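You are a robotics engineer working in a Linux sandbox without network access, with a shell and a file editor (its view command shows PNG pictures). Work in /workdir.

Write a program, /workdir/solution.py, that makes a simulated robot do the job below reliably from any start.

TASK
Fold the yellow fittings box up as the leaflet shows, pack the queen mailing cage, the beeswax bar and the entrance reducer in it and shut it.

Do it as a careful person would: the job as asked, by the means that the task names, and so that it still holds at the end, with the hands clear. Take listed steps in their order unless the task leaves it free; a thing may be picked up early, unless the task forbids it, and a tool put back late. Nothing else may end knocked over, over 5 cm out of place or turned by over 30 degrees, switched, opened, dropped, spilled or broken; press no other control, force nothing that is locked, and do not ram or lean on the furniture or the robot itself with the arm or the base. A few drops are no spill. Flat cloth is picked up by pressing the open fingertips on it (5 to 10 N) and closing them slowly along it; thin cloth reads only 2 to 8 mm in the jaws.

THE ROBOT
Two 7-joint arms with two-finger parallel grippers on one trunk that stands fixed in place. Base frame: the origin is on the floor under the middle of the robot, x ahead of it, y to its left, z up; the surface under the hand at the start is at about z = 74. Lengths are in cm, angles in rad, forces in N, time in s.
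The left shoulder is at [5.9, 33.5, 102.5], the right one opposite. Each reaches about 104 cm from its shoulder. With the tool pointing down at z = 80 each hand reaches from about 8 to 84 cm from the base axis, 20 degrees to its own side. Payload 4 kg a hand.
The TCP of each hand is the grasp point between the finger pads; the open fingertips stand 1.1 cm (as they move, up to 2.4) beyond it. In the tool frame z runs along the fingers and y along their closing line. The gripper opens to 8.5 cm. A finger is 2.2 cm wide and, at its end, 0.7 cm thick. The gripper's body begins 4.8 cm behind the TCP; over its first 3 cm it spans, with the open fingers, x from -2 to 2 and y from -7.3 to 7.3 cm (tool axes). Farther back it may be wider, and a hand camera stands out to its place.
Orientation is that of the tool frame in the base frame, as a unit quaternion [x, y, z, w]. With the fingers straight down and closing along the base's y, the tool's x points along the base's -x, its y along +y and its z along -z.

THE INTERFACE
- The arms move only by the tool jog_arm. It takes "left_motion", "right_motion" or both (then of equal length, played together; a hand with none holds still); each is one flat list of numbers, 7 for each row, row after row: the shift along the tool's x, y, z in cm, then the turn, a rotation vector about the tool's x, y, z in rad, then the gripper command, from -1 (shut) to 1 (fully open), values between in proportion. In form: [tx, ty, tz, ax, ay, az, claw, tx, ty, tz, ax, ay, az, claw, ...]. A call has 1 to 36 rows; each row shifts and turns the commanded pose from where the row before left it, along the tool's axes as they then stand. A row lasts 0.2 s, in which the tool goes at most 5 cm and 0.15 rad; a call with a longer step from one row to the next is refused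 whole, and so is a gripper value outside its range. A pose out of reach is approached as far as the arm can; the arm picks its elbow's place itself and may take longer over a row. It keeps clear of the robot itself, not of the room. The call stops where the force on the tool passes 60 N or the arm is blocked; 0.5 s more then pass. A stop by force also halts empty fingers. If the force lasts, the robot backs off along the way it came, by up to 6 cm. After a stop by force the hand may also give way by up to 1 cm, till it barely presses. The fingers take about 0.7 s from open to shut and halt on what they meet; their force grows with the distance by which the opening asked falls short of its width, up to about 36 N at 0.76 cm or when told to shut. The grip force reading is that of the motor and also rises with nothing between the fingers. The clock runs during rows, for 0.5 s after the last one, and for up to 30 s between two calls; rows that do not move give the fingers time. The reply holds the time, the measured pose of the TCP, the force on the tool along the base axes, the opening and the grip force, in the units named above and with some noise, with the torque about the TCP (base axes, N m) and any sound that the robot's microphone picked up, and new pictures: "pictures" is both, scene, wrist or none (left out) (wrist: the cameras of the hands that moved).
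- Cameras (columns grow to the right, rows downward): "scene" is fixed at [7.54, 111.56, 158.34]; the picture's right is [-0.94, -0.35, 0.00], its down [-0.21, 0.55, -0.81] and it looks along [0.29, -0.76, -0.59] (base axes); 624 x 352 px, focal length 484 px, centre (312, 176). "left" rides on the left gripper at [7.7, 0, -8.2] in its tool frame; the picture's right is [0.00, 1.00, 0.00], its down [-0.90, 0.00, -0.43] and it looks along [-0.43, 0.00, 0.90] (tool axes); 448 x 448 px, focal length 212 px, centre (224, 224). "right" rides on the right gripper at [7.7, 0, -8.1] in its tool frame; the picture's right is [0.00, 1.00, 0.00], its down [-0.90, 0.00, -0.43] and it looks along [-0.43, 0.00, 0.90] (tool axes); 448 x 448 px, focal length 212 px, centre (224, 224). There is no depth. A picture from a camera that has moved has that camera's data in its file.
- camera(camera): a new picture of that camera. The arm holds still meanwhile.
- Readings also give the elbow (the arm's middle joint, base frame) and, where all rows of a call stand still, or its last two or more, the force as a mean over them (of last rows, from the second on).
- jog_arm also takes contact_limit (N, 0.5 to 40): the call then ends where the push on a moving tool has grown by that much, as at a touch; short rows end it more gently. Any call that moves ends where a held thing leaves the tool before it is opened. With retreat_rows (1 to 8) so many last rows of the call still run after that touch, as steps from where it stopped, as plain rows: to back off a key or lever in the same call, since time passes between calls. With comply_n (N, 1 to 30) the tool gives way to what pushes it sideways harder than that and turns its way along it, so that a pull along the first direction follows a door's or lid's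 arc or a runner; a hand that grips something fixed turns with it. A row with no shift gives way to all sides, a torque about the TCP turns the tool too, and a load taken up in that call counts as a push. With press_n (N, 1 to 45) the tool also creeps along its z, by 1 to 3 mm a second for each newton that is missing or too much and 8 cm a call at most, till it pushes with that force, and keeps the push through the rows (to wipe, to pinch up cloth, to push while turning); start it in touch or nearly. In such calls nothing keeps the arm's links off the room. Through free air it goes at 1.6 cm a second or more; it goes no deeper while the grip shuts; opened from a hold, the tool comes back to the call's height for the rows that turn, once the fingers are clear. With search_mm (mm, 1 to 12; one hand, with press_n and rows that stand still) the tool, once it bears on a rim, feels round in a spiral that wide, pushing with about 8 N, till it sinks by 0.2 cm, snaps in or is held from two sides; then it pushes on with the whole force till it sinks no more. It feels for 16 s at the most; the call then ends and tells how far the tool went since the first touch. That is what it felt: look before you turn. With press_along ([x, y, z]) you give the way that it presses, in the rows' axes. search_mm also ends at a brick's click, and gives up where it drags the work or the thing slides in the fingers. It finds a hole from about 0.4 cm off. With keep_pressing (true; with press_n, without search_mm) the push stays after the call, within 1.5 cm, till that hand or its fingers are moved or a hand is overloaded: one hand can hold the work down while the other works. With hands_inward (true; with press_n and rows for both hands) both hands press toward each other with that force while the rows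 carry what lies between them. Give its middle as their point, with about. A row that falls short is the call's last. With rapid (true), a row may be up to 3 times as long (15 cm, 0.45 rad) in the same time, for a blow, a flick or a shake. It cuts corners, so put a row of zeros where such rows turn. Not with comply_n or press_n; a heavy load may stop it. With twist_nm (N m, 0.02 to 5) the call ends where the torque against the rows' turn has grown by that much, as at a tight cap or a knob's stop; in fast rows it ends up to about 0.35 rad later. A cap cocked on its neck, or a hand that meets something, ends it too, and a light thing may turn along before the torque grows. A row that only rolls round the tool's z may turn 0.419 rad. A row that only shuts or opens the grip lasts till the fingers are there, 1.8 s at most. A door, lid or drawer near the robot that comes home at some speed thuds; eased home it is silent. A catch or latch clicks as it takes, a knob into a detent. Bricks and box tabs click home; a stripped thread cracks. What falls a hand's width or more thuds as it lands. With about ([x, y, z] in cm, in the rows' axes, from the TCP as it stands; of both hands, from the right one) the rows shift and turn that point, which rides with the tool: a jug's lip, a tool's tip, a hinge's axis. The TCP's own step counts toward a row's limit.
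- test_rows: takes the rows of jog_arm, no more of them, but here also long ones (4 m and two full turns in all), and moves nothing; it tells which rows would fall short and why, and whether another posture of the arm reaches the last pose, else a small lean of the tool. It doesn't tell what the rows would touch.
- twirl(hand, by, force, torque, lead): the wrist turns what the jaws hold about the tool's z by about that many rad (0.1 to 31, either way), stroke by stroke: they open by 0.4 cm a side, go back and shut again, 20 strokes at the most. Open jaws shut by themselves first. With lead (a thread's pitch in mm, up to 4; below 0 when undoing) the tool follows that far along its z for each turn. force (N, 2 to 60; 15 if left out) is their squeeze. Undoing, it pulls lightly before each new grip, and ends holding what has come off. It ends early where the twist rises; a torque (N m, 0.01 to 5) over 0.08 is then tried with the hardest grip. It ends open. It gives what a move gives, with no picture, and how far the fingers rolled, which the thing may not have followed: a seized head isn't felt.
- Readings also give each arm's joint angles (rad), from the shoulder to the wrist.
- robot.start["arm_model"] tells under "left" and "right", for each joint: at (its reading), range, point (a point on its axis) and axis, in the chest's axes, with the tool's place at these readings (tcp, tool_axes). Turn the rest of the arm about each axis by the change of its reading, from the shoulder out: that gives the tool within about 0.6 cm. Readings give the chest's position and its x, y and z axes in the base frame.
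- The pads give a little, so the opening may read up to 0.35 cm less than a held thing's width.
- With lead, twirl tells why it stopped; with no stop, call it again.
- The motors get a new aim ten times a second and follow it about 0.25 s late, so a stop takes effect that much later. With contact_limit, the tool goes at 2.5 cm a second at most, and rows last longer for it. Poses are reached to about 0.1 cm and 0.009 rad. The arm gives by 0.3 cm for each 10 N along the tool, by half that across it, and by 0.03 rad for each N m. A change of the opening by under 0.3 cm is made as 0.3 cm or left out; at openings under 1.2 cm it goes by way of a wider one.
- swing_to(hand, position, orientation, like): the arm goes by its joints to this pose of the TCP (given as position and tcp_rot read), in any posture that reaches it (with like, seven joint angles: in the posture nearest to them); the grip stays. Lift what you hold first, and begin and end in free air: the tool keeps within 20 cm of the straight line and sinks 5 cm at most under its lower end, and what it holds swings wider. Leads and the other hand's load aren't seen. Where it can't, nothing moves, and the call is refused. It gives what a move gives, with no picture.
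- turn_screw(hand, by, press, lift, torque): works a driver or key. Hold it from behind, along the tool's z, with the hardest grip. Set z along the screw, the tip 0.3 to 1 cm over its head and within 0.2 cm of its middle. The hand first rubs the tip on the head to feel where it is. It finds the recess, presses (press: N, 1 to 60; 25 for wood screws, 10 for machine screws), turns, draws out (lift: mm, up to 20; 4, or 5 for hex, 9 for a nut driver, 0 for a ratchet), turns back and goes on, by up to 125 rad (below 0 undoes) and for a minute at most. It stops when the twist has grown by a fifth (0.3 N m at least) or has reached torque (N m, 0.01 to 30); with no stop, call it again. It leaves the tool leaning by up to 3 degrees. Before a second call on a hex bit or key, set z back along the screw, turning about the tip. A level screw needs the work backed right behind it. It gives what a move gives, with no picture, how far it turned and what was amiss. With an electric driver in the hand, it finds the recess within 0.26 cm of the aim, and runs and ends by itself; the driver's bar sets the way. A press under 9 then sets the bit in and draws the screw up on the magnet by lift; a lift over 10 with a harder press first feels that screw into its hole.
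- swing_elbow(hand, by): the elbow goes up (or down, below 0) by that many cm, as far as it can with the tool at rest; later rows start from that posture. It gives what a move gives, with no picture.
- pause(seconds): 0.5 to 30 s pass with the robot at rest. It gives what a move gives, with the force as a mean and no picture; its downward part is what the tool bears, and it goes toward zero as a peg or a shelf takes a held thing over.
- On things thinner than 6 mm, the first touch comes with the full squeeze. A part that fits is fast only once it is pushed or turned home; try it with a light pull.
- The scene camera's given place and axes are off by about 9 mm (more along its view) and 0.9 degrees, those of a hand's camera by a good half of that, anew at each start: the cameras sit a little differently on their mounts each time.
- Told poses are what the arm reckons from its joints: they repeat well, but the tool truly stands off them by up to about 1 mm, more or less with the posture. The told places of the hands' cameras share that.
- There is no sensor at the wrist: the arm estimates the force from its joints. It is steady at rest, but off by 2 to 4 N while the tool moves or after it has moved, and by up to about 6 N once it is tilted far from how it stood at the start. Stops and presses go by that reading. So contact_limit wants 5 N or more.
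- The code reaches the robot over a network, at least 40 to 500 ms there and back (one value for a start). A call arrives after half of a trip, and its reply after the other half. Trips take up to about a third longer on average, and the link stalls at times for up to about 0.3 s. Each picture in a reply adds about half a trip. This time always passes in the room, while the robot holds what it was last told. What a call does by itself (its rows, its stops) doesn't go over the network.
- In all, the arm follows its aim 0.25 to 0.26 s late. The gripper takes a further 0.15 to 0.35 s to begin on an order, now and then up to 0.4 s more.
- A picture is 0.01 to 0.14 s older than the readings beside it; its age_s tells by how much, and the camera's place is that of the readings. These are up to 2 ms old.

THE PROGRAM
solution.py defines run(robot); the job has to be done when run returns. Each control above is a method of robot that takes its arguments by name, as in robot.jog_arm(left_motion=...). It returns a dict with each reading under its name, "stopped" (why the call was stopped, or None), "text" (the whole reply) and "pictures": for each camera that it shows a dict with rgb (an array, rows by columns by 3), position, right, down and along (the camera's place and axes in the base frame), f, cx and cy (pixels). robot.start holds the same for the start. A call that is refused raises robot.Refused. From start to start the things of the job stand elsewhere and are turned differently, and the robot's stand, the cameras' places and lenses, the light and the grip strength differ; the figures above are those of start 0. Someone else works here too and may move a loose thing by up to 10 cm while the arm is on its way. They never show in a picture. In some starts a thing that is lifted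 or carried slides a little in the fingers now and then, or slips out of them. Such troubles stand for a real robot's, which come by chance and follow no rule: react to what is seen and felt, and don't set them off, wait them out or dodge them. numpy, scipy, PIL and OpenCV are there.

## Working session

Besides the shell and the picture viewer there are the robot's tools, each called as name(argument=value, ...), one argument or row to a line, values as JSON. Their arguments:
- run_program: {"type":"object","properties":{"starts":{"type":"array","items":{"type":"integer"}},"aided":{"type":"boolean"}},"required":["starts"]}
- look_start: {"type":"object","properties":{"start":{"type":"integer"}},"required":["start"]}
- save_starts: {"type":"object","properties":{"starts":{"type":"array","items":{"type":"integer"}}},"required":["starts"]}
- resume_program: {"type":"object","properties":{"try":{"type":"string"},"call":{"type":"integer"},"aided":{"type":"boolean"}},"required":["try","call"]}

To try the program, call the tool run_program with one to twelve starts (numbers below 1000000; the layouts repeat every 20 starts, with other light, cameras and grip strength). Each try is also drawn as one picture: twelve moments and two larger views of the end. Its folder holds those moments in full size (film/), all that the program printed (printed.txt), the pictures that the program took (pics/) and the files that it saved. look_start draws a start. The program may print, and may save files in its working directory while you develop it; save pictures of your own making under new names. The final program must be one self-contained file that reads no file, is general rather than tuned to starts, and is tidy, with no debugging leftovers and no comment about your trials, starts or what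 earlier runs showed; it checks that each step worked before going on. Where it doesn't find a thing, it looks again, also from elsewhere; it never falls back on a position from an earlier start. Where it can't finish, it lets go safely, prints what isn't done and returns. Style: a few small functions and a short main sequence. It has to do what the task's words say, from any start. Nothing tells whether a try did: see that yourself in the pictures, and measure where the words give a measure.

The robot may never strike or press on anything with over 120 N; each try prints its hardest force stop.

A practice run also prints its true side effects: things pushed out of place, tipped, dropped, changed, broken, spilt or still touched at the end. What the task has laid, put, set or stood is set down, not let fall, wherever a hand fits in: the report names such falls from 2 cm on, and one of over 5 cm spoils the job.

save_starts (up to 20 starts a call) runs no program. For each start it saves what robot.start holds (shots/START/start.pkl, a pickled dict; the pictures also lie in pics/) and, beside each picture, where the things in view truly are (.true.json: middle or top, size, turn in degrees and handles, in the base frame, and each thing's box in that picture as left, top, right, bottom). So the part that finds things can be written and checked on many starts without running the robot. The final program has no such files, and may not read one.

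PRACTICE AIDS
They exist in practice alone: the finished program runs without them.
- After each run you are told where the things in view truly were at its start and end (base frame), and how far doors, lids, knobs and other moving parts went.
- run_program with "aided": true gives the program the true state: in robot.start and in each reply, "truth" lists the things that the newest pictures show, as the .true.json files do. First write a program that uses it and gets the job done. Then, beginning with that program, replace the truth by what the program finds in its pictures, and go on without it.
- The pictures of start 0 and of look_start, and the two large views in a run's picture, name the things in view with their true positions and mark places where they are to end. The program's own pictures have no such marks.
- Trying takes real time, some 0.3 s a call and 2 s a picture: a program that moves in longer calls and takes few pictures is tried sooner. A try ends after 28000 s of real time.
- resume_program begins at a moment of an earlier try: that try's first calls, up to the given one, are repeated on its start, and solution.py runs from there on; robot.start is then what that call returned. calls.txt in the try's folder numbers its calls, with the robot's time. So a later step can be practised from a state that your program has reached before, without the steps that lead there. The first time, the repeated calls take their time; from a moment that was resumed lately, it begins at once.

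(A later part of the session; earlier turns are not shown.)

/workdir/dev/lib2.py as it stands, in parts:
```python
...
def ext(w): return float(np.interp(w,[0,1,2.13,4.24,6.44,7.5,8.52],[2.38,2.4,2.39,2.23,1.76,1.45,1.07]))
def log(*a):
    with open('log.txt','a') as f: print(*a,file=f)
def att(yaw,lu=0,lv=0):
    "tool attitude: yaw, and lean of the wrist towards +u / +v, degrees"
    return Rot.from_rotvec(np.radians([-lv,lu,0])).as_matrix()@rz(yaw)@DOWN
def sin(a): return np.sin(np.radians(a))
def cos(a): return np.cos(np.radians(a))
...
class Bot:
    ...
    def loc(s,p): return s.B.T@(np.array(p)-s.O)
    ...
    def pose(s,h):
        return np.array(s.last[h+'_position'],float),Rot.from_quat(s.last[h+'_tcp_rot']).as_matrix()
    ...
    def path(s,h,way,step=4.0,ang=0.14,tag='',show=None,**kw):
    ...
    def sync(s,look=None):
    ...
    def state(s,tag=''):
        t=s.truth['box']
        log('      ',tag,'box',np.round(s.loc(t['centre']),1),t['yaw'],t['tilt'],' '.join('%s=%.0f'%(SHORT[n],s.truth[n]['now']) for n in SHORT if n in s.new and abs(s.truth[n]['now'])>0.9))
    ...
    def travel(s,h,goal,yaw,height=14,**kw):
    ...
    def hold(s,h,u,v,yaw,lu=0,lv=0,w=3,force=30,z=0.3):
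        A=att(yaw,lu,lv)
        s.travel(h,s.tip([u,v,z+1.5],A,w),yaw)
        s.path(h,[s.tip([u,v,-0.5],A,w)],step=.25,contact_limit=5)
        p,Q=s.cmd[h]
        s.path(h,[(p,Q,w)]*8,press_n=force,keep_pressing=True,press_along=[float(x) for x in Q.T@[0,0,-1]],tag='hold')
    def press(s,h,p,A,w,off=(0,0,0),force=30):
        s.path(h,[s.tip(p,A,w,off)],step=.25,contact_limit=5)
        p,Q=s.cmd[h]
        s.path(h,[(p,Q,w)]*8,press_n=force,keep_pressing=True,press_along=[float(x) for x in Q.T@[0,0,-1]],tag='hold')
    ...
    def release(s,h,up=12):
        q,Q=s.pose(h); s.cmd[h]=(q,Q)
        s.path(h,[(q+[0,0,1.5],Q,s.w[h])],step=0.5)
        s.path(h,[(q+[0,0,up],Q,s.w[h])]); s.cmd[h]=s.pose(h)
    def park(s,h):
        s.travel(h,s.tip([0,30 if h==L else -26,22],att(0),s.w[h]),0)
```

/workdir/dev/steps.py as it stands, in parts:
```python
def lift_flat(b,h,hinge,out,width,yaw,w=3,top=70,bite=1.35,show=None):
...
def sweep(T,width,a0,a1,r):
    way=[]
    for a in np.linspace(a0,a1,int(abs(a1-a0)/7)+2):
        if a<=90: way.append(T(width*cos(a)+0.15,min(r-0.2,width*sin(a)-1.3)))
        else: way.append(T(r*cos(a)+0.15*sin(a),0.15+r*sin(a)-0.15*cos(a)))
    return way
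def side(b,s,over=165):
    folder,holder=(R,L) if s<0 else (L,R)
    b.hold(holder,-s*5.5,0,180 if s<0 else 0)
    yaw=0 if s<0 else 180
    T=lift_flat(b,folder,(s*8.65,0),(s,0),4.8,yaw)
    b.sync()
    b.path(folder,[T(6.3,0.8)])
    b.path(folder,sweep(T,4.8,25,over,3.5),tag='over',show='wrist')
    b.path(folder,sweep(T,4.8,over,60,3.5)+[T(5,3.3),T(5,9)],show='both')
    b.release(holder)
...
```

resume_program(
  try="012_start4",
  call=35,
  aided=true,
)

```text
start 4: the program ran to its end; ended at 126 s after 19 calls; force stops 0; side effects: none; picture: runs/018_start4/film.png
truly, at the start (base frame, cm): yellow fittings box middle [47.4, 15.6, 74.1], turned -6.0 degrees; queen mailing cage middle [33.2, -6.2, 75.0], turned -26.0 degrees; yellow fittings box inside top [47.5, 15.8, 74.3], turned -6.0 degrees; beeswax bar middle [46.7, -16.1, 74.9], turned -89.0 degrees; entrance reducer middle [60.6, -15.0, 74.9], turned -58.0 degrees; yellow fittings box back wall middle [48.4, 25.6, 74.1], turned to -0.0 degrees (shut 90.0, open 0.0); yellow fittings box right back ear middle [59.4, 24.5, 74.1], turned to 0.0 degrees (shut 90.0, open 0.0); yellow fittings box lid middle [49.4, 35.1, 74.1], turned to 0.0 degrees (shut 90.0, open 0.0); yellow fittings box right lid wing middle [59.4, 34.5, 74.1], turned to 0.0 degrees (shut 90.0, open 0.0); fittings box leaflet middle [75.2, 34.6, 87.3], turned -77.0 degrees; yellow fittings box right side middle [58.5, 14.5, 74.1], turned to 0.0 degrees (shut 90.0, open 0.0); yellow fittings box left back ear middle [37.4, 26.7, 74.1], turned to 0.0 degrees (shut 90.0, open 0.0); yellow fittings box left lid wing middle [39.4, 36.4, 74.1], turned to 0.0 degrees (shut 90.0, open 0.0); yellow fittings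 box lid flap middle [50.3, 44.2, 74.1], turned to 0.0 degrees (shut 90.0, open 0.0); yellow fittings box inner wall middle [45.9, 0.2, 74.1], turned to 0.0 degrees (shut 90.0, open 0.0); yellow fittings box left side middle [36.4, 16.7, 74.1], turned to 0.0 degrees (shut 90.0, open 0.0)
truly, at the end (base frame, cm): yellow fittings box middle [48.3, 15.7, 74.1], turned -6.0 degrees; queen mailing cage middle [33.2, -6.2, 75.0], turned -26.0 degrees; yellow fittings box inside top [48.3, 15.9, 74.3], turned -6.0 degrees; beeswax bar middle [46.7, -16.1, 74.9], turned -89.0 degrees; entrance reducer middle [60.6, -15.0, 74.9], turned -58.0 degrees; yellow fittings box left side middle [39.8, 16.6, 76.6], turned to 92.7 degrees (shut 90.0, open 0.0); yellow fittings box right side middle [57.5, 14.8, 76.5], turned to 75.7 degrees (shut 90.0, open 0.0); yellow fittings box left back ear middle [39.0, 26.1, 76.6], turned to -39.7 degrees (shut 90.0, open 0.0); yellow fittings box left front ear middle [36.9, 7.3, 76.6], turned to -39.7 degrees (shut 90.0, open 0.0); yellow fittings box right back ear middle [58.8, 24.7, 76.4], turned to -7.5 degrees (shut 90.0, open 0.0); yellow fittings box right front ear middle [56.8, 4.6, 76.4], turned to -7.5 degrees (shut 90.0, open 0.0); yellow fittings box front wall middle [47.2, 5.7, 74.2], turned to 0.0 degrees (shut 90.0, open 0.0); yellow fittings box back wall middle [49.3, 25.8, 74.2], turned to 0.0 degrees (shut 90.0, open 0.0); yellow fittings box wall top middle [47.0, 3.0, 74.2], turned to -0.0 degrees (shut 90.0, open 0.0); yellow fittings box inner wall middle [46.7, 0.3, 74.2], turned to -0.0 degrees (shut 90.0, open 0.0); yellow fittings box left lid wing middle [40.3, 36.6, 74.2], turned to 0.0 degrees (shut 90.0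, open 0.0)
truly, parts that move: yellow fittings box back wall turns from 90 (shut) to 0 (open) degrees: -0 at the start, -0 to 0.2 on the way, 0 at the end; yellow fittings box right back ear turns from 90 (shut) to 0 (open) degrees: 0 at the start, -7.5 to 0 on the way, -7.5 at the end; yellow fittings box lid turns from 90 (shut) to 0 (open) degrees: 0 at the start, -0.1 to 0 on the way, -0.1 at the end; yellow fittings box right lid wing turns from 90 (shut) to 0 (open) degrees: 0 at the start, 0 to 0 on the way, 0 at the end; yellow fittings box right side turns from 90 (shut) to 0 (open) degrees: 0 at the start, 0 to 75.8 on the way, 75.7 at the end; yellow fittings box left back ear turns from 90 (shut) to 0 (open) degrees: 0 at the start, -78.8 to 0 on the way, -39.7 at the end; yellow fittings box left lid wing turns from 90 (shut) to 0 (open) degrees: 0 at the start, 0 to 0 on the way, 0 at the end; yellow fittings box lid flap turns from 90 (shut) to 0 (open) degrees: 0 at the start, 0 to 0 on the way, 0 at the end
```

```bash
cd /workdir; dev/l
```

```text
  sync [47.96 15.78 74.  ] -5.6 6
3 hold l tip [ 5.56 -0.06  0.28] err [-0.01 -0.05 -0.09] 0.006 F [-9.2  3.4 30. ] w 3.19  elb [ 36.  26. 131.]
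  sync [47.98 15.77 74.  ] -5.6 6
5 over r tip [-7.73  0.1   3.47] err [-0.03  0.1   0.13] 0.004 F [-2.1 -0.9  1.2] w 2.96  elb [ 16.   2. 124.]
        box [0.  0.  0.1] -6.0 0 nS=123 fS=76 nFE=-11 fFE=-8 nBE=-11 fBE=-8
6 press r tip [-6.77  0.05  2.93] err [-0.22  0.05  0.14] 0.004 F [-5.2 -1.9  1. ] w 2.96  elb [ 17.   2. 123.]
        box [0.  0.  0.1] -6.0 0 nS=139 fS=76 nFE=-12 fFE=-8 nBE=-12 fBE=-8
7 press r tip [-6.33  0.11  2.57] err [-0.56  0.11  0.37] 0.008 F [-9.3 -1.6  6.8] w 3.0  elb [ 17.   2. 123.]
        box [0.1 0.  0.1] -6.0 0 nS=145 fS=76 nFE=-24 fFE=-8 nBE=-24 fBE=-8
8 press r tip [-6.26  0.11  2.48] err [-1.1   0.11  0.89] 0.006 F [-8.3 -1.1  5.9] w 2.96  elb [ 17.   2. 123.]
        box [0.2 0.1 0.1] -6.0 0 nS=146 fS=76 nFE=-28 fFE=-8 nBE=-28 fBE=-8
9 press r tip [-6.12  0.12  2.29] err [-1.16  0.12  1.29] 0.006 F [-10.7  -2.1  11.6] w 3.04  elb [ 17.   2. 122.]
        box [0.2 0.1 0.1] -6.0 0 nS=149 fS=76 nFE=-37 fFE=-8 nBE=-36 fBE=-8
10 press r tip [-5.78  0.13  1.69] err [-0.92  0.13  1.29] 0.004 F [-6.  -2.  11.2] w 3.04  elb [ 18.   2. 122.]
        box [0.2 0.1 0.1] -6.0 0 nS=159 fS=76 nFE=-71 fFE=-8 nBE=-71 fBE=-8
11 press r tip [-5.71  0.19  1.58] err [-0.96  0.19  1.77] 0.006 F [-8.7 -4.5 18.4] w 3.12  elb [ 18.   2. 122.]
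        box [0.2 0.1 0.1] -6.0 0 nS=161 fS=76 nFE=-78 fFE=-8 nBE=-78 fBE=-8
12 press r tip [-5.65  0.2   1.5 ] err [-0.91  0.2   2.19] 0.007 F [-9.3 -5.1 26.1] w 3.19  elb [ 18.   2. 122.]
        box [0.2 0.1 0.1] -6.0 0 nS=162 fS=76 nFE=-79 fFE=-8 nBE=-79 fBE=-8
        box [0.3 0.1 0.1] -6.0 0 nS=93 fS=76 nFE=-40 fFE=-8 nBE=-40 fBE=-8
```

```bash
cd /workdir; python3 - <<'E'
s=open('dev/lib2.py').read()
s=s.replace("""        s.travel(h,s.tip([u,v,z+1.5],A,w),yaw)
        s.path(h,[s.tip([u,v,-0.5],A,w)],step=.25,contact_limit=5)
        p,Q=s.cmd[h]
        s.path(h,[(p,Q,w)]*8,press_n=force,keep_pressing=True,press_along=[float(x) for x in Q.T@[0,0,-1]],tag='hold')
""","""        off=(-1.1*np.sign(A[2,0]),0,0) if abs(A[2,0])>.1 else (0,0,0)
        s.travel(h,s.tip([u,v,z+1.0],A,w,off),yaw)
        s.press(h,[u,v,z-0.8],A,w,off,force)
""")
open('dev/lib2.py','w').write(s)
s=open('dev/steps.py').read()
i=s.index('def side(b')
s=s[:i]+'''def side(b,s):
    folder,holder=(R,L) if s<0 else (L,R)
    b.hold(holder,-s*5.5,0,180 if s<0 else 0)
    b.sync(holder)
    yaw=0 if s<0 else 180
    T=lift_flat(b,folder,(s*8.65,0),(s,0),4.8,yaw)
    b.sync()
    b.path(folder,[T(6.3,0.8)])
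    b.path(folder,sweep(T,4.8,25,150,4.1),tag='over',show='wrist')
    r,z=-3.9,1.6
    for k in range(12):
        b.path(folder,[T(r,z)],step=.3,tag='press',show='wrist')
        tip=b.loc(b.pose(folder)[0])[2]-ext(3)
        if tip<1.85: break
        dz=np.clip(tip-1.8,.15,.4); z-=dz; r-=dz*.4
    b.path(folder,sweep(T,4.8,150,75,4.1)+[T(3,3.9),T(3,9)],show='both')
    b.release(holder)
def ear(b,h,s,e,yaw,over=163):
    A=att(yaw,-s*4)
    def F(t,z=1.3,r=4.0):
        d=0.15+1.1*abs(cos(t))+0.9*abs(sin(t))
        a,c=r*sin(t)-d*cos(t),r*cos(t)+d*sin(t)
        return b.tip([s*(8.65-a),e*(7.32+c),z],A,0)
    b.travel(h,F(-62,7),yaw)
    b.path(h,[F(-62)])
    b.path(h,[F(t) for t in range(-50,91,10)],tag='ear90',show='wrist')
    b.path(h,[F(t) for t in np.linspace(100,over,8)],tag='earmax',show='wrist')
    b.path(h,[F(t) for t in np.linspace(over,65,8)]+[F(65,8)],tag='free',show='wrist')
def front(b):
    T=lift_flat(b,R,(0,-7.65),(0,-1),10.0,-90,bite=0.9,top=60)
    b.sync()
def chain(fw,wt,iw,d):
    a,c,e=fw,fw+wt,fw+wt+iw
    return np.array([-7.65-4.81*cos(a)-.67*cos(c)-d*cos(e)-.15*sin(e),.15+4.81*sin(a)+.67*sin(c)+d*sin(e)-.15*cos(e)])
def roll(b,yaw=-180,lam=40):
    k=np.sign(att(yaw)[1,1])
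    def F(p,lean,w,face=0): return b.tip([0,*p],att(yaw,0,-lean),w,(0,k*(w/2+face),0))
    b.travel(R,F((-19,1.4),lam,0,.7),yaw,tag='down')
    b.path(R,[F((-15.3,1.4),lam,0,.7)],step=1,tag='under',show='wrist')
    way=[]
    for f in np.linspace(0,1,10):
        p=chain(11+77*f,12+10*f,1+5*f,3.2); way.append(F(p,lam,np.interp(p[1],[5,8],[0,5.35]),.7))
    b.path(R,way,step=1,tag='raise',show='both')
    for wt,iw in ((35,10),(48,16),(60,24)):
        b.path(R,[F(chain(90,wt,iw,3.3),lam,5.35,np.interp(wt,[35,60],[.5,0]))],step=.4,tag='t%d'%(wt+iw),show='both')
    for wt,iw in ((72,28),(82,36),(88,47),(90,60),(90,72),(90,82),(90,90)):
        p=chain(90,wt,iw,3.3); d=p-[-7.8,min(2.4,p[1])]; lean=max(0,np.degrees(np.arctan2(d[1],d[0])))
        b.path(R,[F(p,lean,np.hypot(*d))],step=.3,ang=.05,tag='t%d'%(wt+iw),show='wrist')
    A=att(yaw)
    b.path(R,[b.tip([0,-7.33,1.8],A,0.3)]*4,tag='pinch',show='both')
    b.path(R,[b.tip([0,-7.33,1.8],A,3)]*3+[b.tip([0,-7.33,9],A,3)],tag='free',show='both')
'''
open('dev/steps.py','w').write(s)
E
dev/mk <<'E'
def run(robot):
    b=Bot(robot); b.sync()
    side(b,-1); side(b,1)
    b.park(R); b.hold(L,0,6,90,0,25); b.sync(L); log('MARK',b.n)
    ear(b,R,-1,-1,0); ear(b,R,1,-1,0); log('MARK',b.n)
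    front(b); log('MARK',b.n); roll(b)
E
```

```text
(no output)
```

run_program(
  starts=[4],
  aided=true,
)

```text
start 4: the program ran to its end; ended at 158 s after 73 calls; force stops 0; side effects: kit box is still touched; picture: runs/019_start4/film.png
truly, at the start (base frame, cm): yellow fittings box middle [47.4, 15.6, 74.1], turned -6.0 degrees; queen mailing cage middle [33.2, -6.2, 75.0], turned -26.0 degrees; yellow fittings box inside top [47.5, 15.8, 74.3], turned -6.0 degrees; beeswax bar middle [46.7, -16.1, 74.9], turned -89.0 degrees; entrance reducer middle [60.6, -15.0, 74.9], turned -58.0 degrees; yellow fittings box back wall middle [48.4, 25.6, 74.1], turned to -0.0 degrees (shut 90.0, open 0.0); yellow fittings box right back ear middle [59.4, 24.5, 74.1], turned to 0.0 degrees (shut 90.0, open 0.0); yellow fittings box lid middle [49.4, 35.1, 74.1], turned to 0.0 degrees (shut 90.0, open 0.0); yellow fittings box right lid wing middle [59.4, 34.5, 74.1], turned to 0.0 degrees (shut 90.0, open 0.0); fittings box leaflet middle [75.2, 34.6, 87.3], turned -77.0 degrees; yellow fittings box right side middle [58.5, 14.5, 74.1], turned to 0.0 degrees (shut 90.0, open 0.0); yellow fittings box left back ear middle [37.4, 26.7, 74.1], turned to 0.0 degrees (shut 90.0, open 0.0); yellow fittings box left lid wing middle [39.4, 36.4, 74.1], turned to 0.0 degrees (shut 90.0, open 0.0); yellow fittings box lid flap middle [50.3, 44.2, 74.1], turned to 0.0 degrees (shut 90.0, open 0.0); yellow fittings box inner wall middle [45.9, 0.2, 74.1], turned to 0.0 degrees (shut 90.0, open 0.0); yellow fittings box left side middle [36.4, 16.7, 74.1], turned to 0.0 degrees (shut 90.0, open 0.0)
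truly, at the end (base frame, cm): yellow fittings box middle [48.4, 16.0, 74.1], turned -4.0 degrees; queen mailing cage middle [33.2, -6.2, 75.0], turned -26.0 degrees; yellow fittings box inside top [48.5, 16.1, 74.3], turned -4.0 degrees; beeswax bar middle [46.7, -16.1, 74.9], turned -89.0 degrees; entrance reducer middle [60.6, -15.0, 74.9], turned -58.0 degrees; yellow fittings box back wall middle [49.1, 26.0, 74.2], turned to 0.6 degrees (shut 90.0, open 0.0); yellow fittings box inner wall middle [47.9, 7.5, 79.7], turned to 63.7 degrees (shut 90.0, open 0.0); yellow fittings box wall top middle [47.8, 5.4, 78.3], turned to 37.1 degrees (shut 90.0, open 0.0); yellow fittings box front wall middle [47.9, 6.8, 76.1], turned to 51.9 degrees (shut 90.0, open 0.0); yellow fittings box left front ear middle [42.1, 9.0, 76.8], turned to 88.6 degrees (shut 90.0, open 0.0); yellow fittings box right front ear middle [53.9, 7.9, 76.8], turned to 83.3 degrees (shut 90.0, open 0.0); yellow fittings box left side middle [39.6, 16.5, 76.6], turned to 85.8 degrees (shut 90.0, open 0.0); yellow fittings box left back ear middle [38.7, 26.2, 76.4], turned to -34.2 degrees (shut 90.0, open 0.0); yellow fittings box right side middle [57.3, 15.4, 76.6], turned to 84.7 degrees (shut 90.0, open 0.0); yellow fittings box right back ear middle [59.4, 24.9, 76.4], turned to -33.4 degrees (shut 90.0, open 0.0); yellow fittings box lid middle [49.7, 35.6, 74.2], turned to -0.6 degrees (shut 90.0, open 0.0)
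truly, parts that move: yellow fittings box back wall turns from 90 (shut) to 0 (open) degrees: -0 at the start, -0 to 0.6 on the way, 0.6 at the end; yellow fittings box right back ear turns from 90 (shut) to 0 (open) degrees: 0 at the start, -71.6 to 0.1 on the way, -33.4 at the end; yellow fittings box lid turns from 90 (shut) to 0 (open) degrees: 0 at the start, -0.6 to 0 on the way, -0.6 at the end; yellow fittings box right lid wing turns from 90 (shut) to 0 (open) degrees: 0 at the start, 0 to 0 on the way, 0 at the end; yellow fittings box right side turns from 90 (shut) to 0 (open) degrees: 0 at the start, 0 to 159.3 on the way, 84.7 at the end; yellow fittings box left back ear turns from 90 (shut) to 0 (open) degrees: 0 at the start, -73.1 to 0.1 on the way, -34.2 at the end; yellow fittings box left lid wing turns from 90 (shut) to 0 (open) degrees: 0 at the start, 0 to 0 on the way, 0 at the end; yellow fittings box lid flap turns from 90 (shut) to 0 (open) degrees: 0 at the start, 0 to 0 on the way, 0 at the end
```

```bash
cd /workdir; dev/l 135
```

```text
  sync [47.44 15.61 74.  ] -5.7 6
3 hold l tip [ 5.51 -0.06  0.27] err [-0.01 -0.1  -0.12] 0.007 F [-9.   2.5 29.4] w 3.19  elb [ 36.  27. 131.]
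  sync [47.47 15.6  74.  ] -5.5 6
5 table r tip [-15.58   0.03   0.03] err [0. 0. 0.] 0.004 F [ 1.  -1.5  0. ] w 3.04 touch elb [ 33.  -9. 124.]
6 bite r tip [-14.06   0.09   0.07] err [-0.83  0.09  0.04] 0.013 F [-11.8  -2.    2.3] w 3.04  elb [ 34. -10. 124.]
7 lift r tip [-11.82   0.06   4.13] err [-0.73  0.06  0.48] 0.013 F [-9.9 -2.3  8.2] w 3.08  elb [ 34. -11. 125.]
        box [ 0.5 -0.   0.1] -6.0 0 nS=26
  sync [48.02 15.53 74.  ] -5.6 6
10 over r tip [-6.73  0.09  2.81] err [-0.44  0.09  0.48] 0.008 F [-9.5 -4.1  7.6] w 3.04  elb [ 18.   1. 124.]
        box [-0.  -0.   0.1] -6.0 0 nS=141 nFE=-10 nBE=-10
11 press r tip [-6.39  0.09  2.4 ] err [-0.52  0.09  0.79] 0.008 F [-10.2  -6.6  13.2] w 3.15  elb [ 17.   2. 122.]
        box [-0.  -0.   0.1] -6.0 0 nS=148 nFE=-29 nBE=-29
12 press r tip [-6.14  0.12  1.98] err [-0.44  0.11  0.77] 0.006 F [-8.9 -5.8 11.3] w 3.12  elb [ 17.   3. 122.]
        box [-0.  -0.   0.1] -6.0 0 nS=155 nFE=-55 nBE=-55
13 press r tip [-5.98  0.09  1.68] err [-0.34  0.08  0.64] 0.008 F [-8.3 -5.2 10.4] w 3.08  elb [ 17.   3. 122.]
        box [-0.  -0.   0.1] -6.0 0 nS=160 nFE=-73 nBE=-73
        box [-0.  -0.   0.1] -6.0 0 nS=85 nFE=-34 nBE=-34
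21 hold r tip [-5.61  0.19  0.24] err [-0.    0.11 -0.09] 0.004 F [-5.3 -9.8 30.2] w 3.33  elb [ 18.   3. 121.]
  sync [47.8 15.6 74. ] -6.0 6
23 table l tip [15.52 -0.02  0.06] err [0. 0. 0.] 0.003 F [-0.6  1.5 -2.2] w 2.96 touch elb [ 40.  26. 126.]
24 bite l tip [14.44  0.13  0.51] err [1.16 0.14 0.45] 0.035 F [18.5  2.3 -1.7] w 2.96  elb [ 39.  26. 127.]
25 lift l tip [11.91  0.16  4.39] err [0.79 0.16 0.71] 0.025 F [8.9 1.6 5.7] w 2.96  elb [ 37.  27. 130.]
        box [-0.1  0.1  0.1] -6.0 0 nS=85 fS=30 nFE=-34 nBE=-34
  sync [47.68 15.73 74.  ] -5.6 6
28 over l tip [6.86 0.03 2.93] err [0.56 0.03 0.61] 0.012 F [7.7 0.9 8.3] w 2.96  elb [ 35.  27. 132.]
        box [0.  0.1 0.1] -6.0 0 nS=85 fS=139 nFE=-34 fFE=-7 nBE=-34 fBE=-7
29 press l tip [ 6.57 -0.    2.57] err [ 0.68 -0.    0.97] 0.016 F [ 7.9  1.2 15.1] w 3.0  elb [ 35.  26. 132.]
        box [0.  0.1 0.1] -6.0 0 nS=85 fS=145 nFE=-34 fFE=-22 nBE=-34 fBE=-22
30 press l tip [ 6.41 -0.01  2.32] err [ 0.69 -0.01  1.12] 0.014 F [ 6.   1.5 19.1] w 3.04  elb [ 35.  26. 132.]
        box [0.  0.1 0.1] -6.0 0 nS=85 fS=149 nFE=-34 fFE=-36 nBE=-34 fBE=-36
31 press l tip [6.1  0.03 1.74] err [0.54 0.02 0.94] 0.012 F [ 2.2  3.1 14.5] w 3.04  elb [ 35.  26. 132.]
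        box [0.  0.1 0.1] -6.0 0 nS=85 fS=159 nFE=-34 fFE=-72 nBE=-34 fBE=-72
        box [0.  0.1 0.1] -6.0 0 nS=85 fS=85 nFE=-34 fFE=-34 nBE=-34 fBE=-34
39 hold l tip [0.1  5.02 0.75] err [ 0.05 -0.02 -0.08] 0.005 F [-6.2  1.4 29.7] w 3.15  elb [ 35.  51. 127.]
  sync [47.73 15.73 74.  ] -5.7 6
MARK 39
42 ear90 r tip [-4.6  -8.54  1.29] err [ 0.05 -0.16 -0.01] 0.007 F [ 1.1 -2.1  0.1] w 0.0  elb [ 20.  -2. 126.]
        box [0.6 0.4 0.1] -4.0 0 nS=92 fS=85 nFE=92 fFE=-34 nBE=-34 fBE=-34 WT=1
43 earmax r tip [-6.   -4.03  1.28] err [ 0.08 -0.09 -0.02] 0.006 F [ 2.4 -0.8  1.3] w 0.0  elb [ 20.   0. 125.]
        box [0.6 0.4 0.1] -4.0 0 nS=81 fS=85 nFE=168 nBE=-34 fBE=-34 WT=1
44 free r tip [ -5.58 -10.4    7.99] err [ 0.04 -0.08 -0.01] 0.007 F [ 0.9 -1.  -1.6] w 0.0  elb [ 18.  -4. 131.]
        box [0.6 0.4 0.1] -4.0 0 nS=81 fS=85 nFE=90 nBE=-34 fBE=-34 WT=1
47 ear90 r tip [ 4.67 -8.42  1.27] err [ 0.02 -0.05 -0.03] 0.005 F [ 0.9 -1.8 -0.6] w 0.0  elb [ 24.  -2. 124.]
        box [0.6 0.3 0.1] -4.0 0 nS=81 fS=91 nFE=90 fFE=88 nBE=-34 fBE=-34 WT=1
48 earmax r tip [ 6.13 -4.01  1.19] err [ 0.06 -0.09 -0.11] 0.005 F [-0.6 -1.   0.3] w 0.0  elb [ 25.  -0. 121.]
        box [0.6 0.3 0.1] -4.0 0 nS=81 fS=85 nFE=90 fFE=146 nBE=-34 fBE=-34 WT=1
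49 free r tip [  5.63 -10.39   8.03] err [ 0.   -0.07  0.03] 0.003 F [0.3 0.9 0.1] w 0.0  elb [ 23.  -4. 128.]
        box [0.6 0.3 0.1] -4.0 0 nS=81 fS=83 nFE=90 fFE=75 nBE=-34 fBE=-34 WT=1
MARK 49
51 table r tip [  0.03 -19.82   0.02] err [0. 0. 0.] 0.002 F [1.2 0.5 0.9] w 3.0 touch elb [ 20.  -0. 125.]
52 bite r tip [  0.   -18.86   0.02] err [ 0.01 -0.97  0.  ] 0.020 F [ -1.5 -16.5   2.5] w 3.04  elb [ 20.   0. 124.]
53 lift r tip [ -0.02 -13.57   8.18] err [-0.02 -0.08 -0.02] 0.006 F [ 0.5 -5.3  1.2] w 3.04  elb [ 17.  -0. 127.]
        box [0.6 0.3 0.1] -4.0 0 nS=81 fS=81 nFE=90 fFE=75 nBE=-34 fBE=-34 FW=13 WT=10
  sync [48.42 16.04 74.  ] -3.6 6
MARK 54
55 down r tip [  0.02 -19.46   1.  ] err [0.01 0.09 0.06] 0.007 F [0.4 0.9 1.2] w 0.0  elb [ 32.  -8. 124.]
56 under r tip [ -0.03 -15.88   0.89] err [-0.04 -0.04 -0.05] 0.007 F [ 1.3 -0.1  0.4] w 0.0  elb [ 31.  -6. 124.]
        box [-0.  -0.   0.1] -4.0 0 nS=81 fS=81 nFE=90 fFE=75 nBE=-34 fBE=-34 FW=18 WT=12 IW=1
57 raise r tip [-0.04 -9.05  6.3 ] err [-0.05 -0.14 -0.05] 0.008 F [ 2.3 -2.2  3. ] w 5.32  elb [ 25.  -5. 127.]
        box [-0.  -0.   0.1] -4.0 0 nS=81 fS=81 nFE=90 fFE=89 nBE=-34 fBE=-34 FW=88 WT=20 IW=6
58 t45 r tip [-0.01 -7.56  5.95] err [-0.02 -0.08  0.04] 0.006 F [ 0.5 -3.   3.6] w 5.4  elb [ 25.  -4. 126.]
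        box [-0.  -0.   0.1] -4.0 0 nS=81 fS=81 nFE=105 fFE=104 nBE=-34 fBE=-34 FW=92 WT=28 IW=10
59 t64 r tip [-0.02 -6.64  5.2 ] err [-0.03 -0.15  0.08] 0.006 F [-0.2 -3.3  4.6] w 5.43  elb [ 25.  -4. 126.]
        box [-0.  -0.   0.1] -4.0 0 nS=81 fS=81 nFE=107 fFE=106 nBE=-34 fBE=-34 FW=93 WT=45 IW=12
60 t84 r tip [-0.02 -6.    4.47] err [-0.03 -0.12  0.36] 0.007 F [-2.1 -2.7  7.4] w 5.57  elb [ 25.  -3. 125.]
        box [-0.  -0.   0.1] -4.0 0 nS=81 fS=81 nFE=107 fFE=107 nBE=-34 fBE=-33 FW=93 WT=59 IW=13
61 t100 r tip [-0.03 -5.67  4.4 ] err [-0.03  0.1   0.74] 0.021 F [-0.5 -2.2 11.1] w 5.04  elb [ 22.  -2. 125.]
        box [-0.  -0.   0.1] -4.0 0 nS=82 fS=82 nFE=107 fFE=107 nBE=-34 fBE=-33 FW=92 WT=54 IW=30
62 t118 r tip [-0.03 -5.73  4.15] err [-0.03  0.17  1.04] 0.013 F [-4.1 -4.5 17.6] w 4.56  elb [ 20.   1. 124.]
        box [-0.  -0.   0.1] -4.0 0 nS=85 fS=85 nFE=105 fFE=105 nBE=-34 fBE=-33 FW=91 WT=49 IW=50
64 t135 r tip [-0.01 -6.18  2.81] err [-0.02 -0.03  0.23] 0.008 F [-0.6 -3.3  2.8] w 3.29  elb [ 18.   3. 121.]
        box [-0.  -0.   0.1] -4.0 0 nS=87 fS=87 nFE=94 fFE=93 nBE=-34 fBE=-33 FW=91 WT=66 IW=66
65 t150 r tip [ 0.01 -6.52  2.45] err [ 0.01 -0.02  0.27] 0.003 F [ 0.2 -1.8  3.5] w 2.64  elb [ 18.   4. 119.]
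        box [-0.  -0.   0.1] -4.0 0 nS=87 fS=88 nFE=92 fFE=92 nBE=-34 fBE=-33 FW=90 WT=65 IW=82
66 t162 r tip [-0.   -6.84  2.17] err [-0.   -0.03  0.3 ] 0.000 F [ 0.7 -3.8  6.5] w 2.07  elb [ 18.   4. 119.]
        box [-0.  -0.   0.1] -4.0 0 nS=87 fS=88 nFE=91 fFE=90 nBE=-34 fBE=-33 FW=89 WT=66 IW=93
67 t172 r tip [ 0.03 -7.17  1.93] err [ 0.03 -0.07  0.22] 0.005 F [ 0.2 -3.9  5. ] w 1.48  elb [ 18.   4. 119.]
        box [-0.  -0.   0.1] -4.0 0 nS=88 fS=88 nFE=90 fFE=90 nBE=-34 fBE=-33 FW=90 WT=67 IW=103
68 t180 r tip [ 0.   -7.33  1.75] err [-0.   -0.02  0.09] 0.005 F [2.8 0.3 1.9] w 1.08  elb [ 18.   4. 119.]
        box [-0.  -0.   0.1] -4.0 0 nS=88 fS=88 nFE=90 fFE=90 nBE=-34 fBE=-33 FW=90 WT=65 IW=112
69 pinch r tip [ 0.01 -7.39  1.74] err [ 0.01 -0.05 -0.05] 0.006 F [ 0.3 -1.7 -1.6] w 0.91  elb [ 19.   4. 119.]
        box [-0.  -0.   0.1] -4.0 0 nS=88 fS=88 nFE=90 fFE=90 nBE=-34 fBE=-33 FW=90 WT=65 IW=114
70 free r tip [ 0.   -7.33  8.96] err [-0.    0.   -0.03] 0.002 F [ 1.5 -1.  -0.5] w 2.96  elb [ 18.   2. 122.]
        box [-0.  -0.   0.1] -4.0 0 nS=86 fS=85 nFE=89 fFE=83 nBE=-34 fBE=-33 FW=52 WT=37 IW=64
```

```bash
cd /workdir; tail -20 runs/019_start4/calls.txt | tr '\n' ';'; dev/mk <<'E'
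def run(robot):
    b=Bot(robot); b.sync(R); A=att(-180); b.state()
    for z in (1.5,1.2,0.9,0.6):
        r=b.path(R,[b.tip([0,-7.33,z],A,0.3)],step=.15,tag='drag',show='wrist'); log(r['text'][:300] if z==0.6 else '')
    b.path(R,[b.tip([0,-7.33,1],A,3)]*3+[b.tip([0,-7.33,9],A,3)],tag='free',show='both')
E
```

```text
54 116.5 s jog_arm;55 118.2 s jog_arm;56 122.2 s jog_arm;57 124.6 s jog_arm;58 129.2 s jog_arm;59 131.3 s jog_arm;60 135.3 s jog_arm;61 136.8 s jog_arm;62 138.4 s jog_arm;63 139.9 s jog_arm;64 141.9 s jog_arm;65 144.2 s jog_arm;66 146.3 s jog_arm;67 147.2 s jog_arm;68 149.2 s jog_arm;69 150.3 s jog_arm;70 151.8 s jog_arm;71 153.5 s jog_arm;72 155.4 s jog_arm;73 157.7 s jog_arm;
```

resume_program(
  try="019_start4",
  call=72,
  aided=true,
)

```text
start 4: the program ran to its end; ended at 163 s after 6 calls; force stops 0; side effects: kit box is still touched; picture: runs/020_start4/film.png
truly, at the start (base frame, cm): yellow fittings box middle [47.4, 15.6, 74.1], turned -6.0 degrees; queen mailing cage middle [33.2, -6.2, 75.0], turned -26.0 degrees; yellow fittings box inside top [47.5, 15.8, 74.3], turned -6.0 degrees; beeswax bar middle [46.7, -16.1, 74.9], turned -89.0 degrees; entrance reducer middle [60.6, -15.0, 74.9], turned -58.0 degrees; yellow fittings box back wall middle [48.4, 25.6, 74.1], turned to -0.0 degrees (shut 90.0, open 0.0); yellow fittings box right back ear middle [59.4, 24.5, 74.1], turned to 0.0 degrees (shut 90.0, open 0.0); yellow fittings box lid middle [49.4, 35.1, 74.1], turned to 0.0 degrees (shut 90.0, open 0.0); yellow fittings box right lid wing middle [59.4, 34.5, 74.1], turned to 0.0 degrees (shut 90.0, open 0.0); fittings box leaflet middle [75.2, 34.6, 87.3], turned -77.0 degrees; yellow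 fittings box right side middle [58.5, 14.5, 74.1], turned to 0.0 degrees (shut 90.0, open 0.0); yellow fittings box left back ear middle [37.4, 26.7, 74.1], turned to 0.0 degrees (shut 90.0, open 0.0); yellow fittings box left lid wing middle [39.4, 36.4, 74.1], turned to 0.0 degrees (shut 90.0, open 0.0); yellow fittings box lid flap middle [50.3, 44.2, 74.1], turned to 0.0 degrees (shut 90.0, open 0.0); yellow fittings box inner wall middle [45.9, 0.2, 74.1], turned to 0.0 degrees (shut 90.0, open 0.0); yellow fittings box left side middle [36.4, 16.7, 74.1], turned to 0.0 degrees (shut 90.0, open 0.0)
truly, at the end (base frame, cm): yellow fittings box middle [48.5, 16.0, 74.1], turned -4.0 degrees; queen mailing cage middle [33.2, -6.2, 75.0], turned -26.0 degrees; yellow fittings box inside top [48.5, 16.1, 74.3], turned -4.0 degrees; beeswax bar middle [46.7, -16.1, 74.9], turned -89.0 degrees; entrance reducer middle [60.6, -15.0, 74.9], turned -58.0 degrees; yellow fittings box back wall middle [49.1, 26.0, 74.2], turned to 0.6 degrees (shut 90.0, open 0.0); yellow fittings box inner wall middle [47.9, 7.5, 79.6], turned to 67.4 degrees (shut 90.0, open 0.0); yellow fittings box wall top middle [47.8, 5.4, 78.3], turned to 37.1 degrees (shut 90.0, open 0.0); yellow fittings box front wall middle [47.9, 6.8, 76.1], turned to 51.9 degrees (shut 90.0, open 0.0); yellow fittings box left front ear middle [42.1, 9.0, 76.8], turned to 88.6 degrees (shut 90.0, open 0.0); yellow fittings box left side middle [39.6, 16.5, 76.6], turned to 85.8 degrees (shut 90.0, open 0.0); yellow fittings box right front ear middle [53.9, 8.0, 76.8], turned to 83.3 degrees (shut 90.0, open 0.0); yellow fittings box left back ear middle [38.7, 26.2, 76.4], turned to -34.2 degrees (shut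 90.0, open 0.0); yellow fittings box right side middle [57.3, 15.4, 76.6], turned to 84.7 degrees (shut 90.0, open 0.0); yellow fittings box right back ear middle [59.4, 24.9, 76.4], turned to -33.4 degrees (shut 90.0, open 0.0); yellow fittings box lid middle [49.7, 35.6, 74.2], turned to -0.7 degrees (shut 90.0, open 0.0)
truly, parts that move: yellow fittings box back wall turns from 90 (shut) to 0 (open) degrees: -0 at the start, -0 to 0.6 on the way, 0.6 at the end; yellow fittings box right back ear turns from 90 (shut) to 0 (open) degrees: 0 at the start, -71.6 to 0.1 on the way, -33.4 at the end; yellow fittings box lid turns from 90 (shut) to 0 (open) degrees: 0 at the start, -0.7 to 0 on the way, -0.7 at the end; yellow fittings box right lid wing turns from 90 (shut) to 0 (open) degrees: 0 at the start, 0 to 0 on the way, 0 at the end; yellow fittings box right side turns from 90 (shut) to 0 (open) degrees: 0 at the start, 0 to 159.3 on the way, 84.7 at the end; yellow fittings box left back ear turns from 90 (shut) to 0 (open) degrees: 0 at the start, -73.1 to 0.1 on the way, -34.2 at the end; yellow fittings box left lid wing turns from 90 (shut) to 0 (open) degrees: 0 at the start, 0 to 0 on the way, 0 at the end; yellow fittings box lid flap turns from 90 (shut) to 0 (open) degrees: 0 at the start, 0 to 0 on the way, 0 at the end
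```

```bash
cd /workdir; dev/l 235
```

```text
  sync [48.43 15.99 74.  ] -3.6 6
        box [-0.   0.   0.1] -4.0 0 nS=88 fS=88 nFE=90 fFE=90 nBE=-34 fBE=-33 FW=90 WT=65 IW=114
1 drag r tip [-0.03 -7.34  1.74] err [-0.03 -0.01  0.25] 0.003 F [ 0.1 -2.4  1.9] w 0.91  elb [ 19.   4. 119.]
        box [-0.   0.   0.1] -4.0 0 nS=88 fS=88 nFE=90 fFE=90 nBE=-34 fBE=-33 FW=90 WT=65 IW=115

2 drag r tip [-0.02 -7.34  1.74] err [-0.02 -0.01  0.55] 0.000 F [-1.5 -3.5  6.7] w 0.91  elb [ 19.   4. 119.]
        box [-0.   0.   0.1] -4.0 0 nS=88 fS=88 nFE=90 fFE=90 nBE=-34 fBE=-33 FW=90 WT=65 IW=115

3 drag r tip [-0.02 -7.34  1.74] err [-0.02 -0.01  0.85] 0.000 F [-2.4 -4.7 11.8] w 0.91  elb [ 19.   4. 119.]
        box [-0.   0.   0.1] -4.0 0 nS=88 fS=88 nFE=90 fFE=90 nBE=-34 fBE=-33 FW=90 WT=65 IW=115

4 drag r tip [-0.02 -7.33  1.74] err [-0.02 -0.    1.15] 0.000 F [-4.1 -6.5 16.6] w 0.91  elb [ 18.   4. 119.]
        box [0.1 0.  0.1] -4.0 0 nS=88 fS=88 nFE=90 fFE=90 nBE=-34 fBE=-33 FW=90 WT=65 IW=115
time_s: 160.1
left_position: [48.68, 21.9, 76.79]
left_tcp_rot: [-0.655, 0.724, -0.149, -0.154]
left_force: [-1.9, 5.0, 29.0]
left_still pressing with: 30
left_torque: [-0.08, -0.34, 0.11]
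left_grip_width: 3.25
left_gripper_force: 4.9
left_joint angles: [-0.546, 0.955, -0.792, 1.878, 0.37, 0.548, 1.
5 free r tip [-0.02 -7.26  9.04] err [-0.03  0.06  0.05] 0.008 F [ 1.  -1.1 -1.6] w 2.96  elb [ 18.   2. 122.]
        box [0.1 0.  0.1] -4.0 0 nS=86 fS=85 nFE=89 fFE=83 nBE=-34 fBE=-33 FW=52 WT=37 IW=67
```

```bash
cd /workdir; dev/mk <<'E'
def run(robot):
    b=Bot(robot); b.sync(R); A=att(-180); b.state()
    b.release(L)
    B=att(0,0,35)
    b.travel(L,b.tip([-6,-7.1,6.5],B,0,(0,0.3,0)),0,tag='above',show='both')
    b.path(L,[b.tip([-6,-7.1,4.5],B,0,(0,0.3,0))],step=.25,contact_limit=5,tag='touch',show='wrist')
    for f in (10,20,30,40):
        p,Q=b.cmd[L]
        r=b.path(L,[(p,Q,0)]*6,press_n=f,keep_pressing=True,press_along=[float(x) for x in Q.T@[0,0,-1]],tag='press',show='both')
        log([l for l in r['text'].split('\n') if not l.startswith(('left_','right_','chest','time'))][:6])
    b.path(R,[b.tip([0,-7.33,1.8],A,3)]*3+[b.tip([0,-7.33,9],A,3)],tag='free',show='both')
    b.release(L); b.sync(L); b.state()
E
```

```text
(no output)
```

resume_program(
  try="019_start4",
  call=71,
  aided=true,
)

```text
start 4: the program ran to its end; ended at 177 s after 15 calls; force stops 0; side effects: none; picture: runs/021_start4/film.png
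truly, at the start (base frame, cm): yellow fittings box middle [47.4, 15.6, 74.1], turned -6.0 degrees; queen mailing cage middle [33.2, -6.2, 75.0], turned -26.0 degrees; yellow fittings box inside top [47.5, 15.8, 74.3], turned -6.0 degrees; beeswax bar middle [46.7, -16.1, 74.9], turned -89.0 degrees; entrance reducer middle [60.6, -15.0, 74.9], turned -58.0 degrees; yellow fittings box back wall middle [48.4, 25.6, 74.1], turned to -0.0 degrees (shut 90.0, open 0.0); yellow fittings box right back ear middle [59.4, 24.5, 74.1], turned to 0.0 degrees (shut 90.0, open 0.0); yellow fittings box lid middle [49.4, 35.1, 74.1], turned to 0.0 degrees (shut 90.0, open 0.0); yellow fittings box right lid wing middle [59.4, 34.5, 74.1], turned to 0.0 degrees (shut 90.0, open 0.0); fittings box leaflet middle [75.2, 34.6, 87.3], turned -77.0 degrees; yellow fittings box right side middle [58.5, 14.5, 74.1], turned to 0.0 degrees (shut 90.0, open 0.0); yellow fittings box left back ear middle [37.4, 26.7, 74.1], turned to 0.0 degrees (shut 90.0, open 0.0); yellow fittings box left lid wing middle [39.4, 36.4, 74.1], turned to 0.0 degrees (shut 90.0, open 0.0); yellow fittings box lid flap middle [50.3, 44.2, 74.1], turned to 0.0 degrees (shut 90.0, open 0.0); yellow fittings box inner wall middle [45.9, 0.2, 74.1], turned to 0.0 degrees (shut 90.0, open 0.0); yellow fittings box left side middle [36.4, 16.7, 74.1], turned to 0.0 degrees (shut 90.0, open 0.0)
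truly, at the end (base frame, cm): yellow fittings box middle [47.9, 12.5, 74.2], turned 0.0 degrees; queen mailing cage middle [33.2, -6.2, 75.0], turned -26.0 degrees; yellow fittings box inside top [47.9, 12.7, 74.3], turned 0.0 degrees; beeswax bar middle [46.7, -16.1, 74.9], turned -89.0 degrees; entrance reducer middle [60.6, -15.0, 74.9], turned -58.0 degrees; yellow fittings box inner wall middle [47.9, 4.1, 79.5], turned to 69.1 degrees (shut 90.0, open 0.0); yellow fittings box wall top middle [47.9, 1.9, 78.3], turned to 37.1 degrees (shut 90.0, open 0.0); yellow fittings box front wall middle [47.9, 3.4, 76.1], turned to 51.9 degrees (shut 90.0, open 0.0); yellow fittings box left front ear middle [42.0, 5.2, 76.8], turned to 88.2 degrees (shut 90.0, open 0.0); yellow fittings box right front ear middle [53.9, 4.8, 76.8], turned to 83.3 degrees (shut 90.0, open 0.0); yellow fittings box left side middle [39.1, 12.6, 76.6], turned to 85.8 degrees (shut 90.0, open 0.0); yellow fittings box right side middle [56.8, 12.5, 76.6], turned to 84.7 degrees (shut 90.0, open 0.0); yellow fittings box left back ear middle [37.7, 22.2, 76.4], turned to -34.1 degrees (shut 90.0, open 0.0); yellow fittings box back wall middle [48.0, 22.6, 74.2], turned to -0.0 degrees (shut 90.0, open 0.0); yellow fittings box right back ear middle [58.4, 22.0, 76.4], turned to -33.4 degrees (shut 90.0, open 0.0); yellow fittings box left lid wing middle [38.1, 32.5, 74.2], turned to 0.0 degrees (shut 90.0, open 0.0)
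truly, parts that move: yellow fittings box back wall turns from 90 (shut) to 0 (open) degrees: -0 at the start, -0.7 to 0.6 on the way, -0 at the end; yellow fittings box right back ear turns from 90 (shut) to 0 (open) degrees: 0 at the start, -71.6 to 0.1 on the way, -33.4 at the end; yellow fittings box lid turns from 90 (shut) to 0 (open) degrees: 0 at the start, -0.6 to 0.1 on the way, 0 at the end; yellow fittings box right lid wing turns from 90 (shut) to 0 (open) degrees: 0 at the start, 0 to 0 on the way, 0 at the end; yellow fittings box right side turns from 90 (shut) to 0 (open) degrees: 0 at the start, 0 to 159.3 on the way, 84.7 at the end; yellow fittings box left back ear turns from 90 (shut) to 0 (open) degrees: 0 at the start, -73.1 to 0.1 on the way, -34.1 at the end; yellow fittings box left lid wing turns from 90 (shut) to 0 (open) degrees: 0 at the start, 0 to 0 on the way, 0 at the end; yellow fittings box lid flap turns from 90 (shut) to 0 (open) degrees: 0 at the start, 0 to 0 on the way, 0 at the end
```

```bash
cd /workdir; dev/l 235
```

```text
  sync [48.43 15.99 74.  ] -3.6 6
        box [-0.   0.   0.1] -4.0 0 nS=88 fS=88 nFE=90 fFE=90 nBE=-34 fBE=-33 FW=90 WT=65 IW=112
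3 above l tip [-4.34 -3.62 11.95] err [1.67 3.62 5.35] 0.479 F [-1.5  2.3 -4. ] w 0.0  elb [ 31.  55. 128.]
        box [-0.   0.   0.1] -4.0 0 nS=88 fS=88 nFE=90 fFE=90 nBE=-34 fBE=-33 FW=90 WT=65 IW=112
  TRAVEL off left [1.89 3.5  5.35] 0.47873075687788935 [-0.686, 0.939, -1.267, 1.963, 0.552, 0.688, 1.997]
6 touch l tip [-5.85 -7.17  5.98] err [0. 0. 0.] 0.005 F [ 0.   4.6 -2. ] w 0.0 touch elb [ 36.  55. 123.]
        box [-0.1 -0.7  0.2] -3.0 0 nS=88 fS=88 fFE=90 nBE=-34 FW=90 WT=63 IW=115
7 press l tip [-5.94 -7.27  4.42] err [-0.09 -0.1  -1.57] 0.008 F [0.5 7.6 0.2] w 0.0  elb [ 37.  54. 122.]
        box [-0.1 -0.8  0.2] -2.0 0 nS=88 fS=88 fFE=90 nBE=-34 FW=90 WT=63 IW=115
["left joints allow a turn about the tool's z of: [1.222, -6.283]"]
8 press l tip [-5.94 -7.17  1.79] err [ 0.    0.11 -2.63] 0.010 F [-2.7 10.3  4.7] w 0.0  elb [ 38.  54. 121.]
        box [-0.1 -0.8  0.2] -2.0 0 nS=88 fS=88 fFE=90 nBE=-34 FW=90 WT=63 IW=115
["left joints allow a turn about the tool's z of: [1.222, -6.283]"]
9 press l tip [-5.77 -7.24  0.46] err [ 0.13 -0.07 -1.33] 0.023 F [-5.4 10.  30.4] w 0.0  elb [ 38.  53. 121.]
        box [-0.1 -0.9  0.2] -2.0 0 nS=88 fS=88 fFE=90 nBE=-34 FW=90 WT=63 IW=116
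["left joints allow a turn about the tool's z of: [1.222, -6.283]"]
10 press l tip [-5.76 -7.25  0.45] err [ 0.01 -0.01 -0.01] 0.023 F [-6.9 11.5 40.1] w 0.0  elb [ 38.  53. 121.]
        box [-0.1 -0.9  0.1] -2.0 0 nS=88 fS=88 fFE=90 nBE=-34 FW=90 WT=63 IW=116
["left joints allow a turn about the tool's z of: [1.222, -6.283]"]
11 free r tip [-0.1  -8.24  8.38] err [-0.14 -1.   -0.62] 0.046 F [ 0.8 -1.  -1.1] w 3.04  elb [ 17.   2. 123.]
        box [-0.1 -0.9  0.1] -2.0 0 nS=88 fS=88 nBE=-34 fBE=-33 FW=90 WT=62 IW=115
  sync [47.94 12.54 74.  ] -0.3 6
        box [-0.  -0.   0.2] 0.0 0 nS=86 fS=85 nFE=88 nBE=-34 fBE=-33 FW=52 WT=37 IW=69
```

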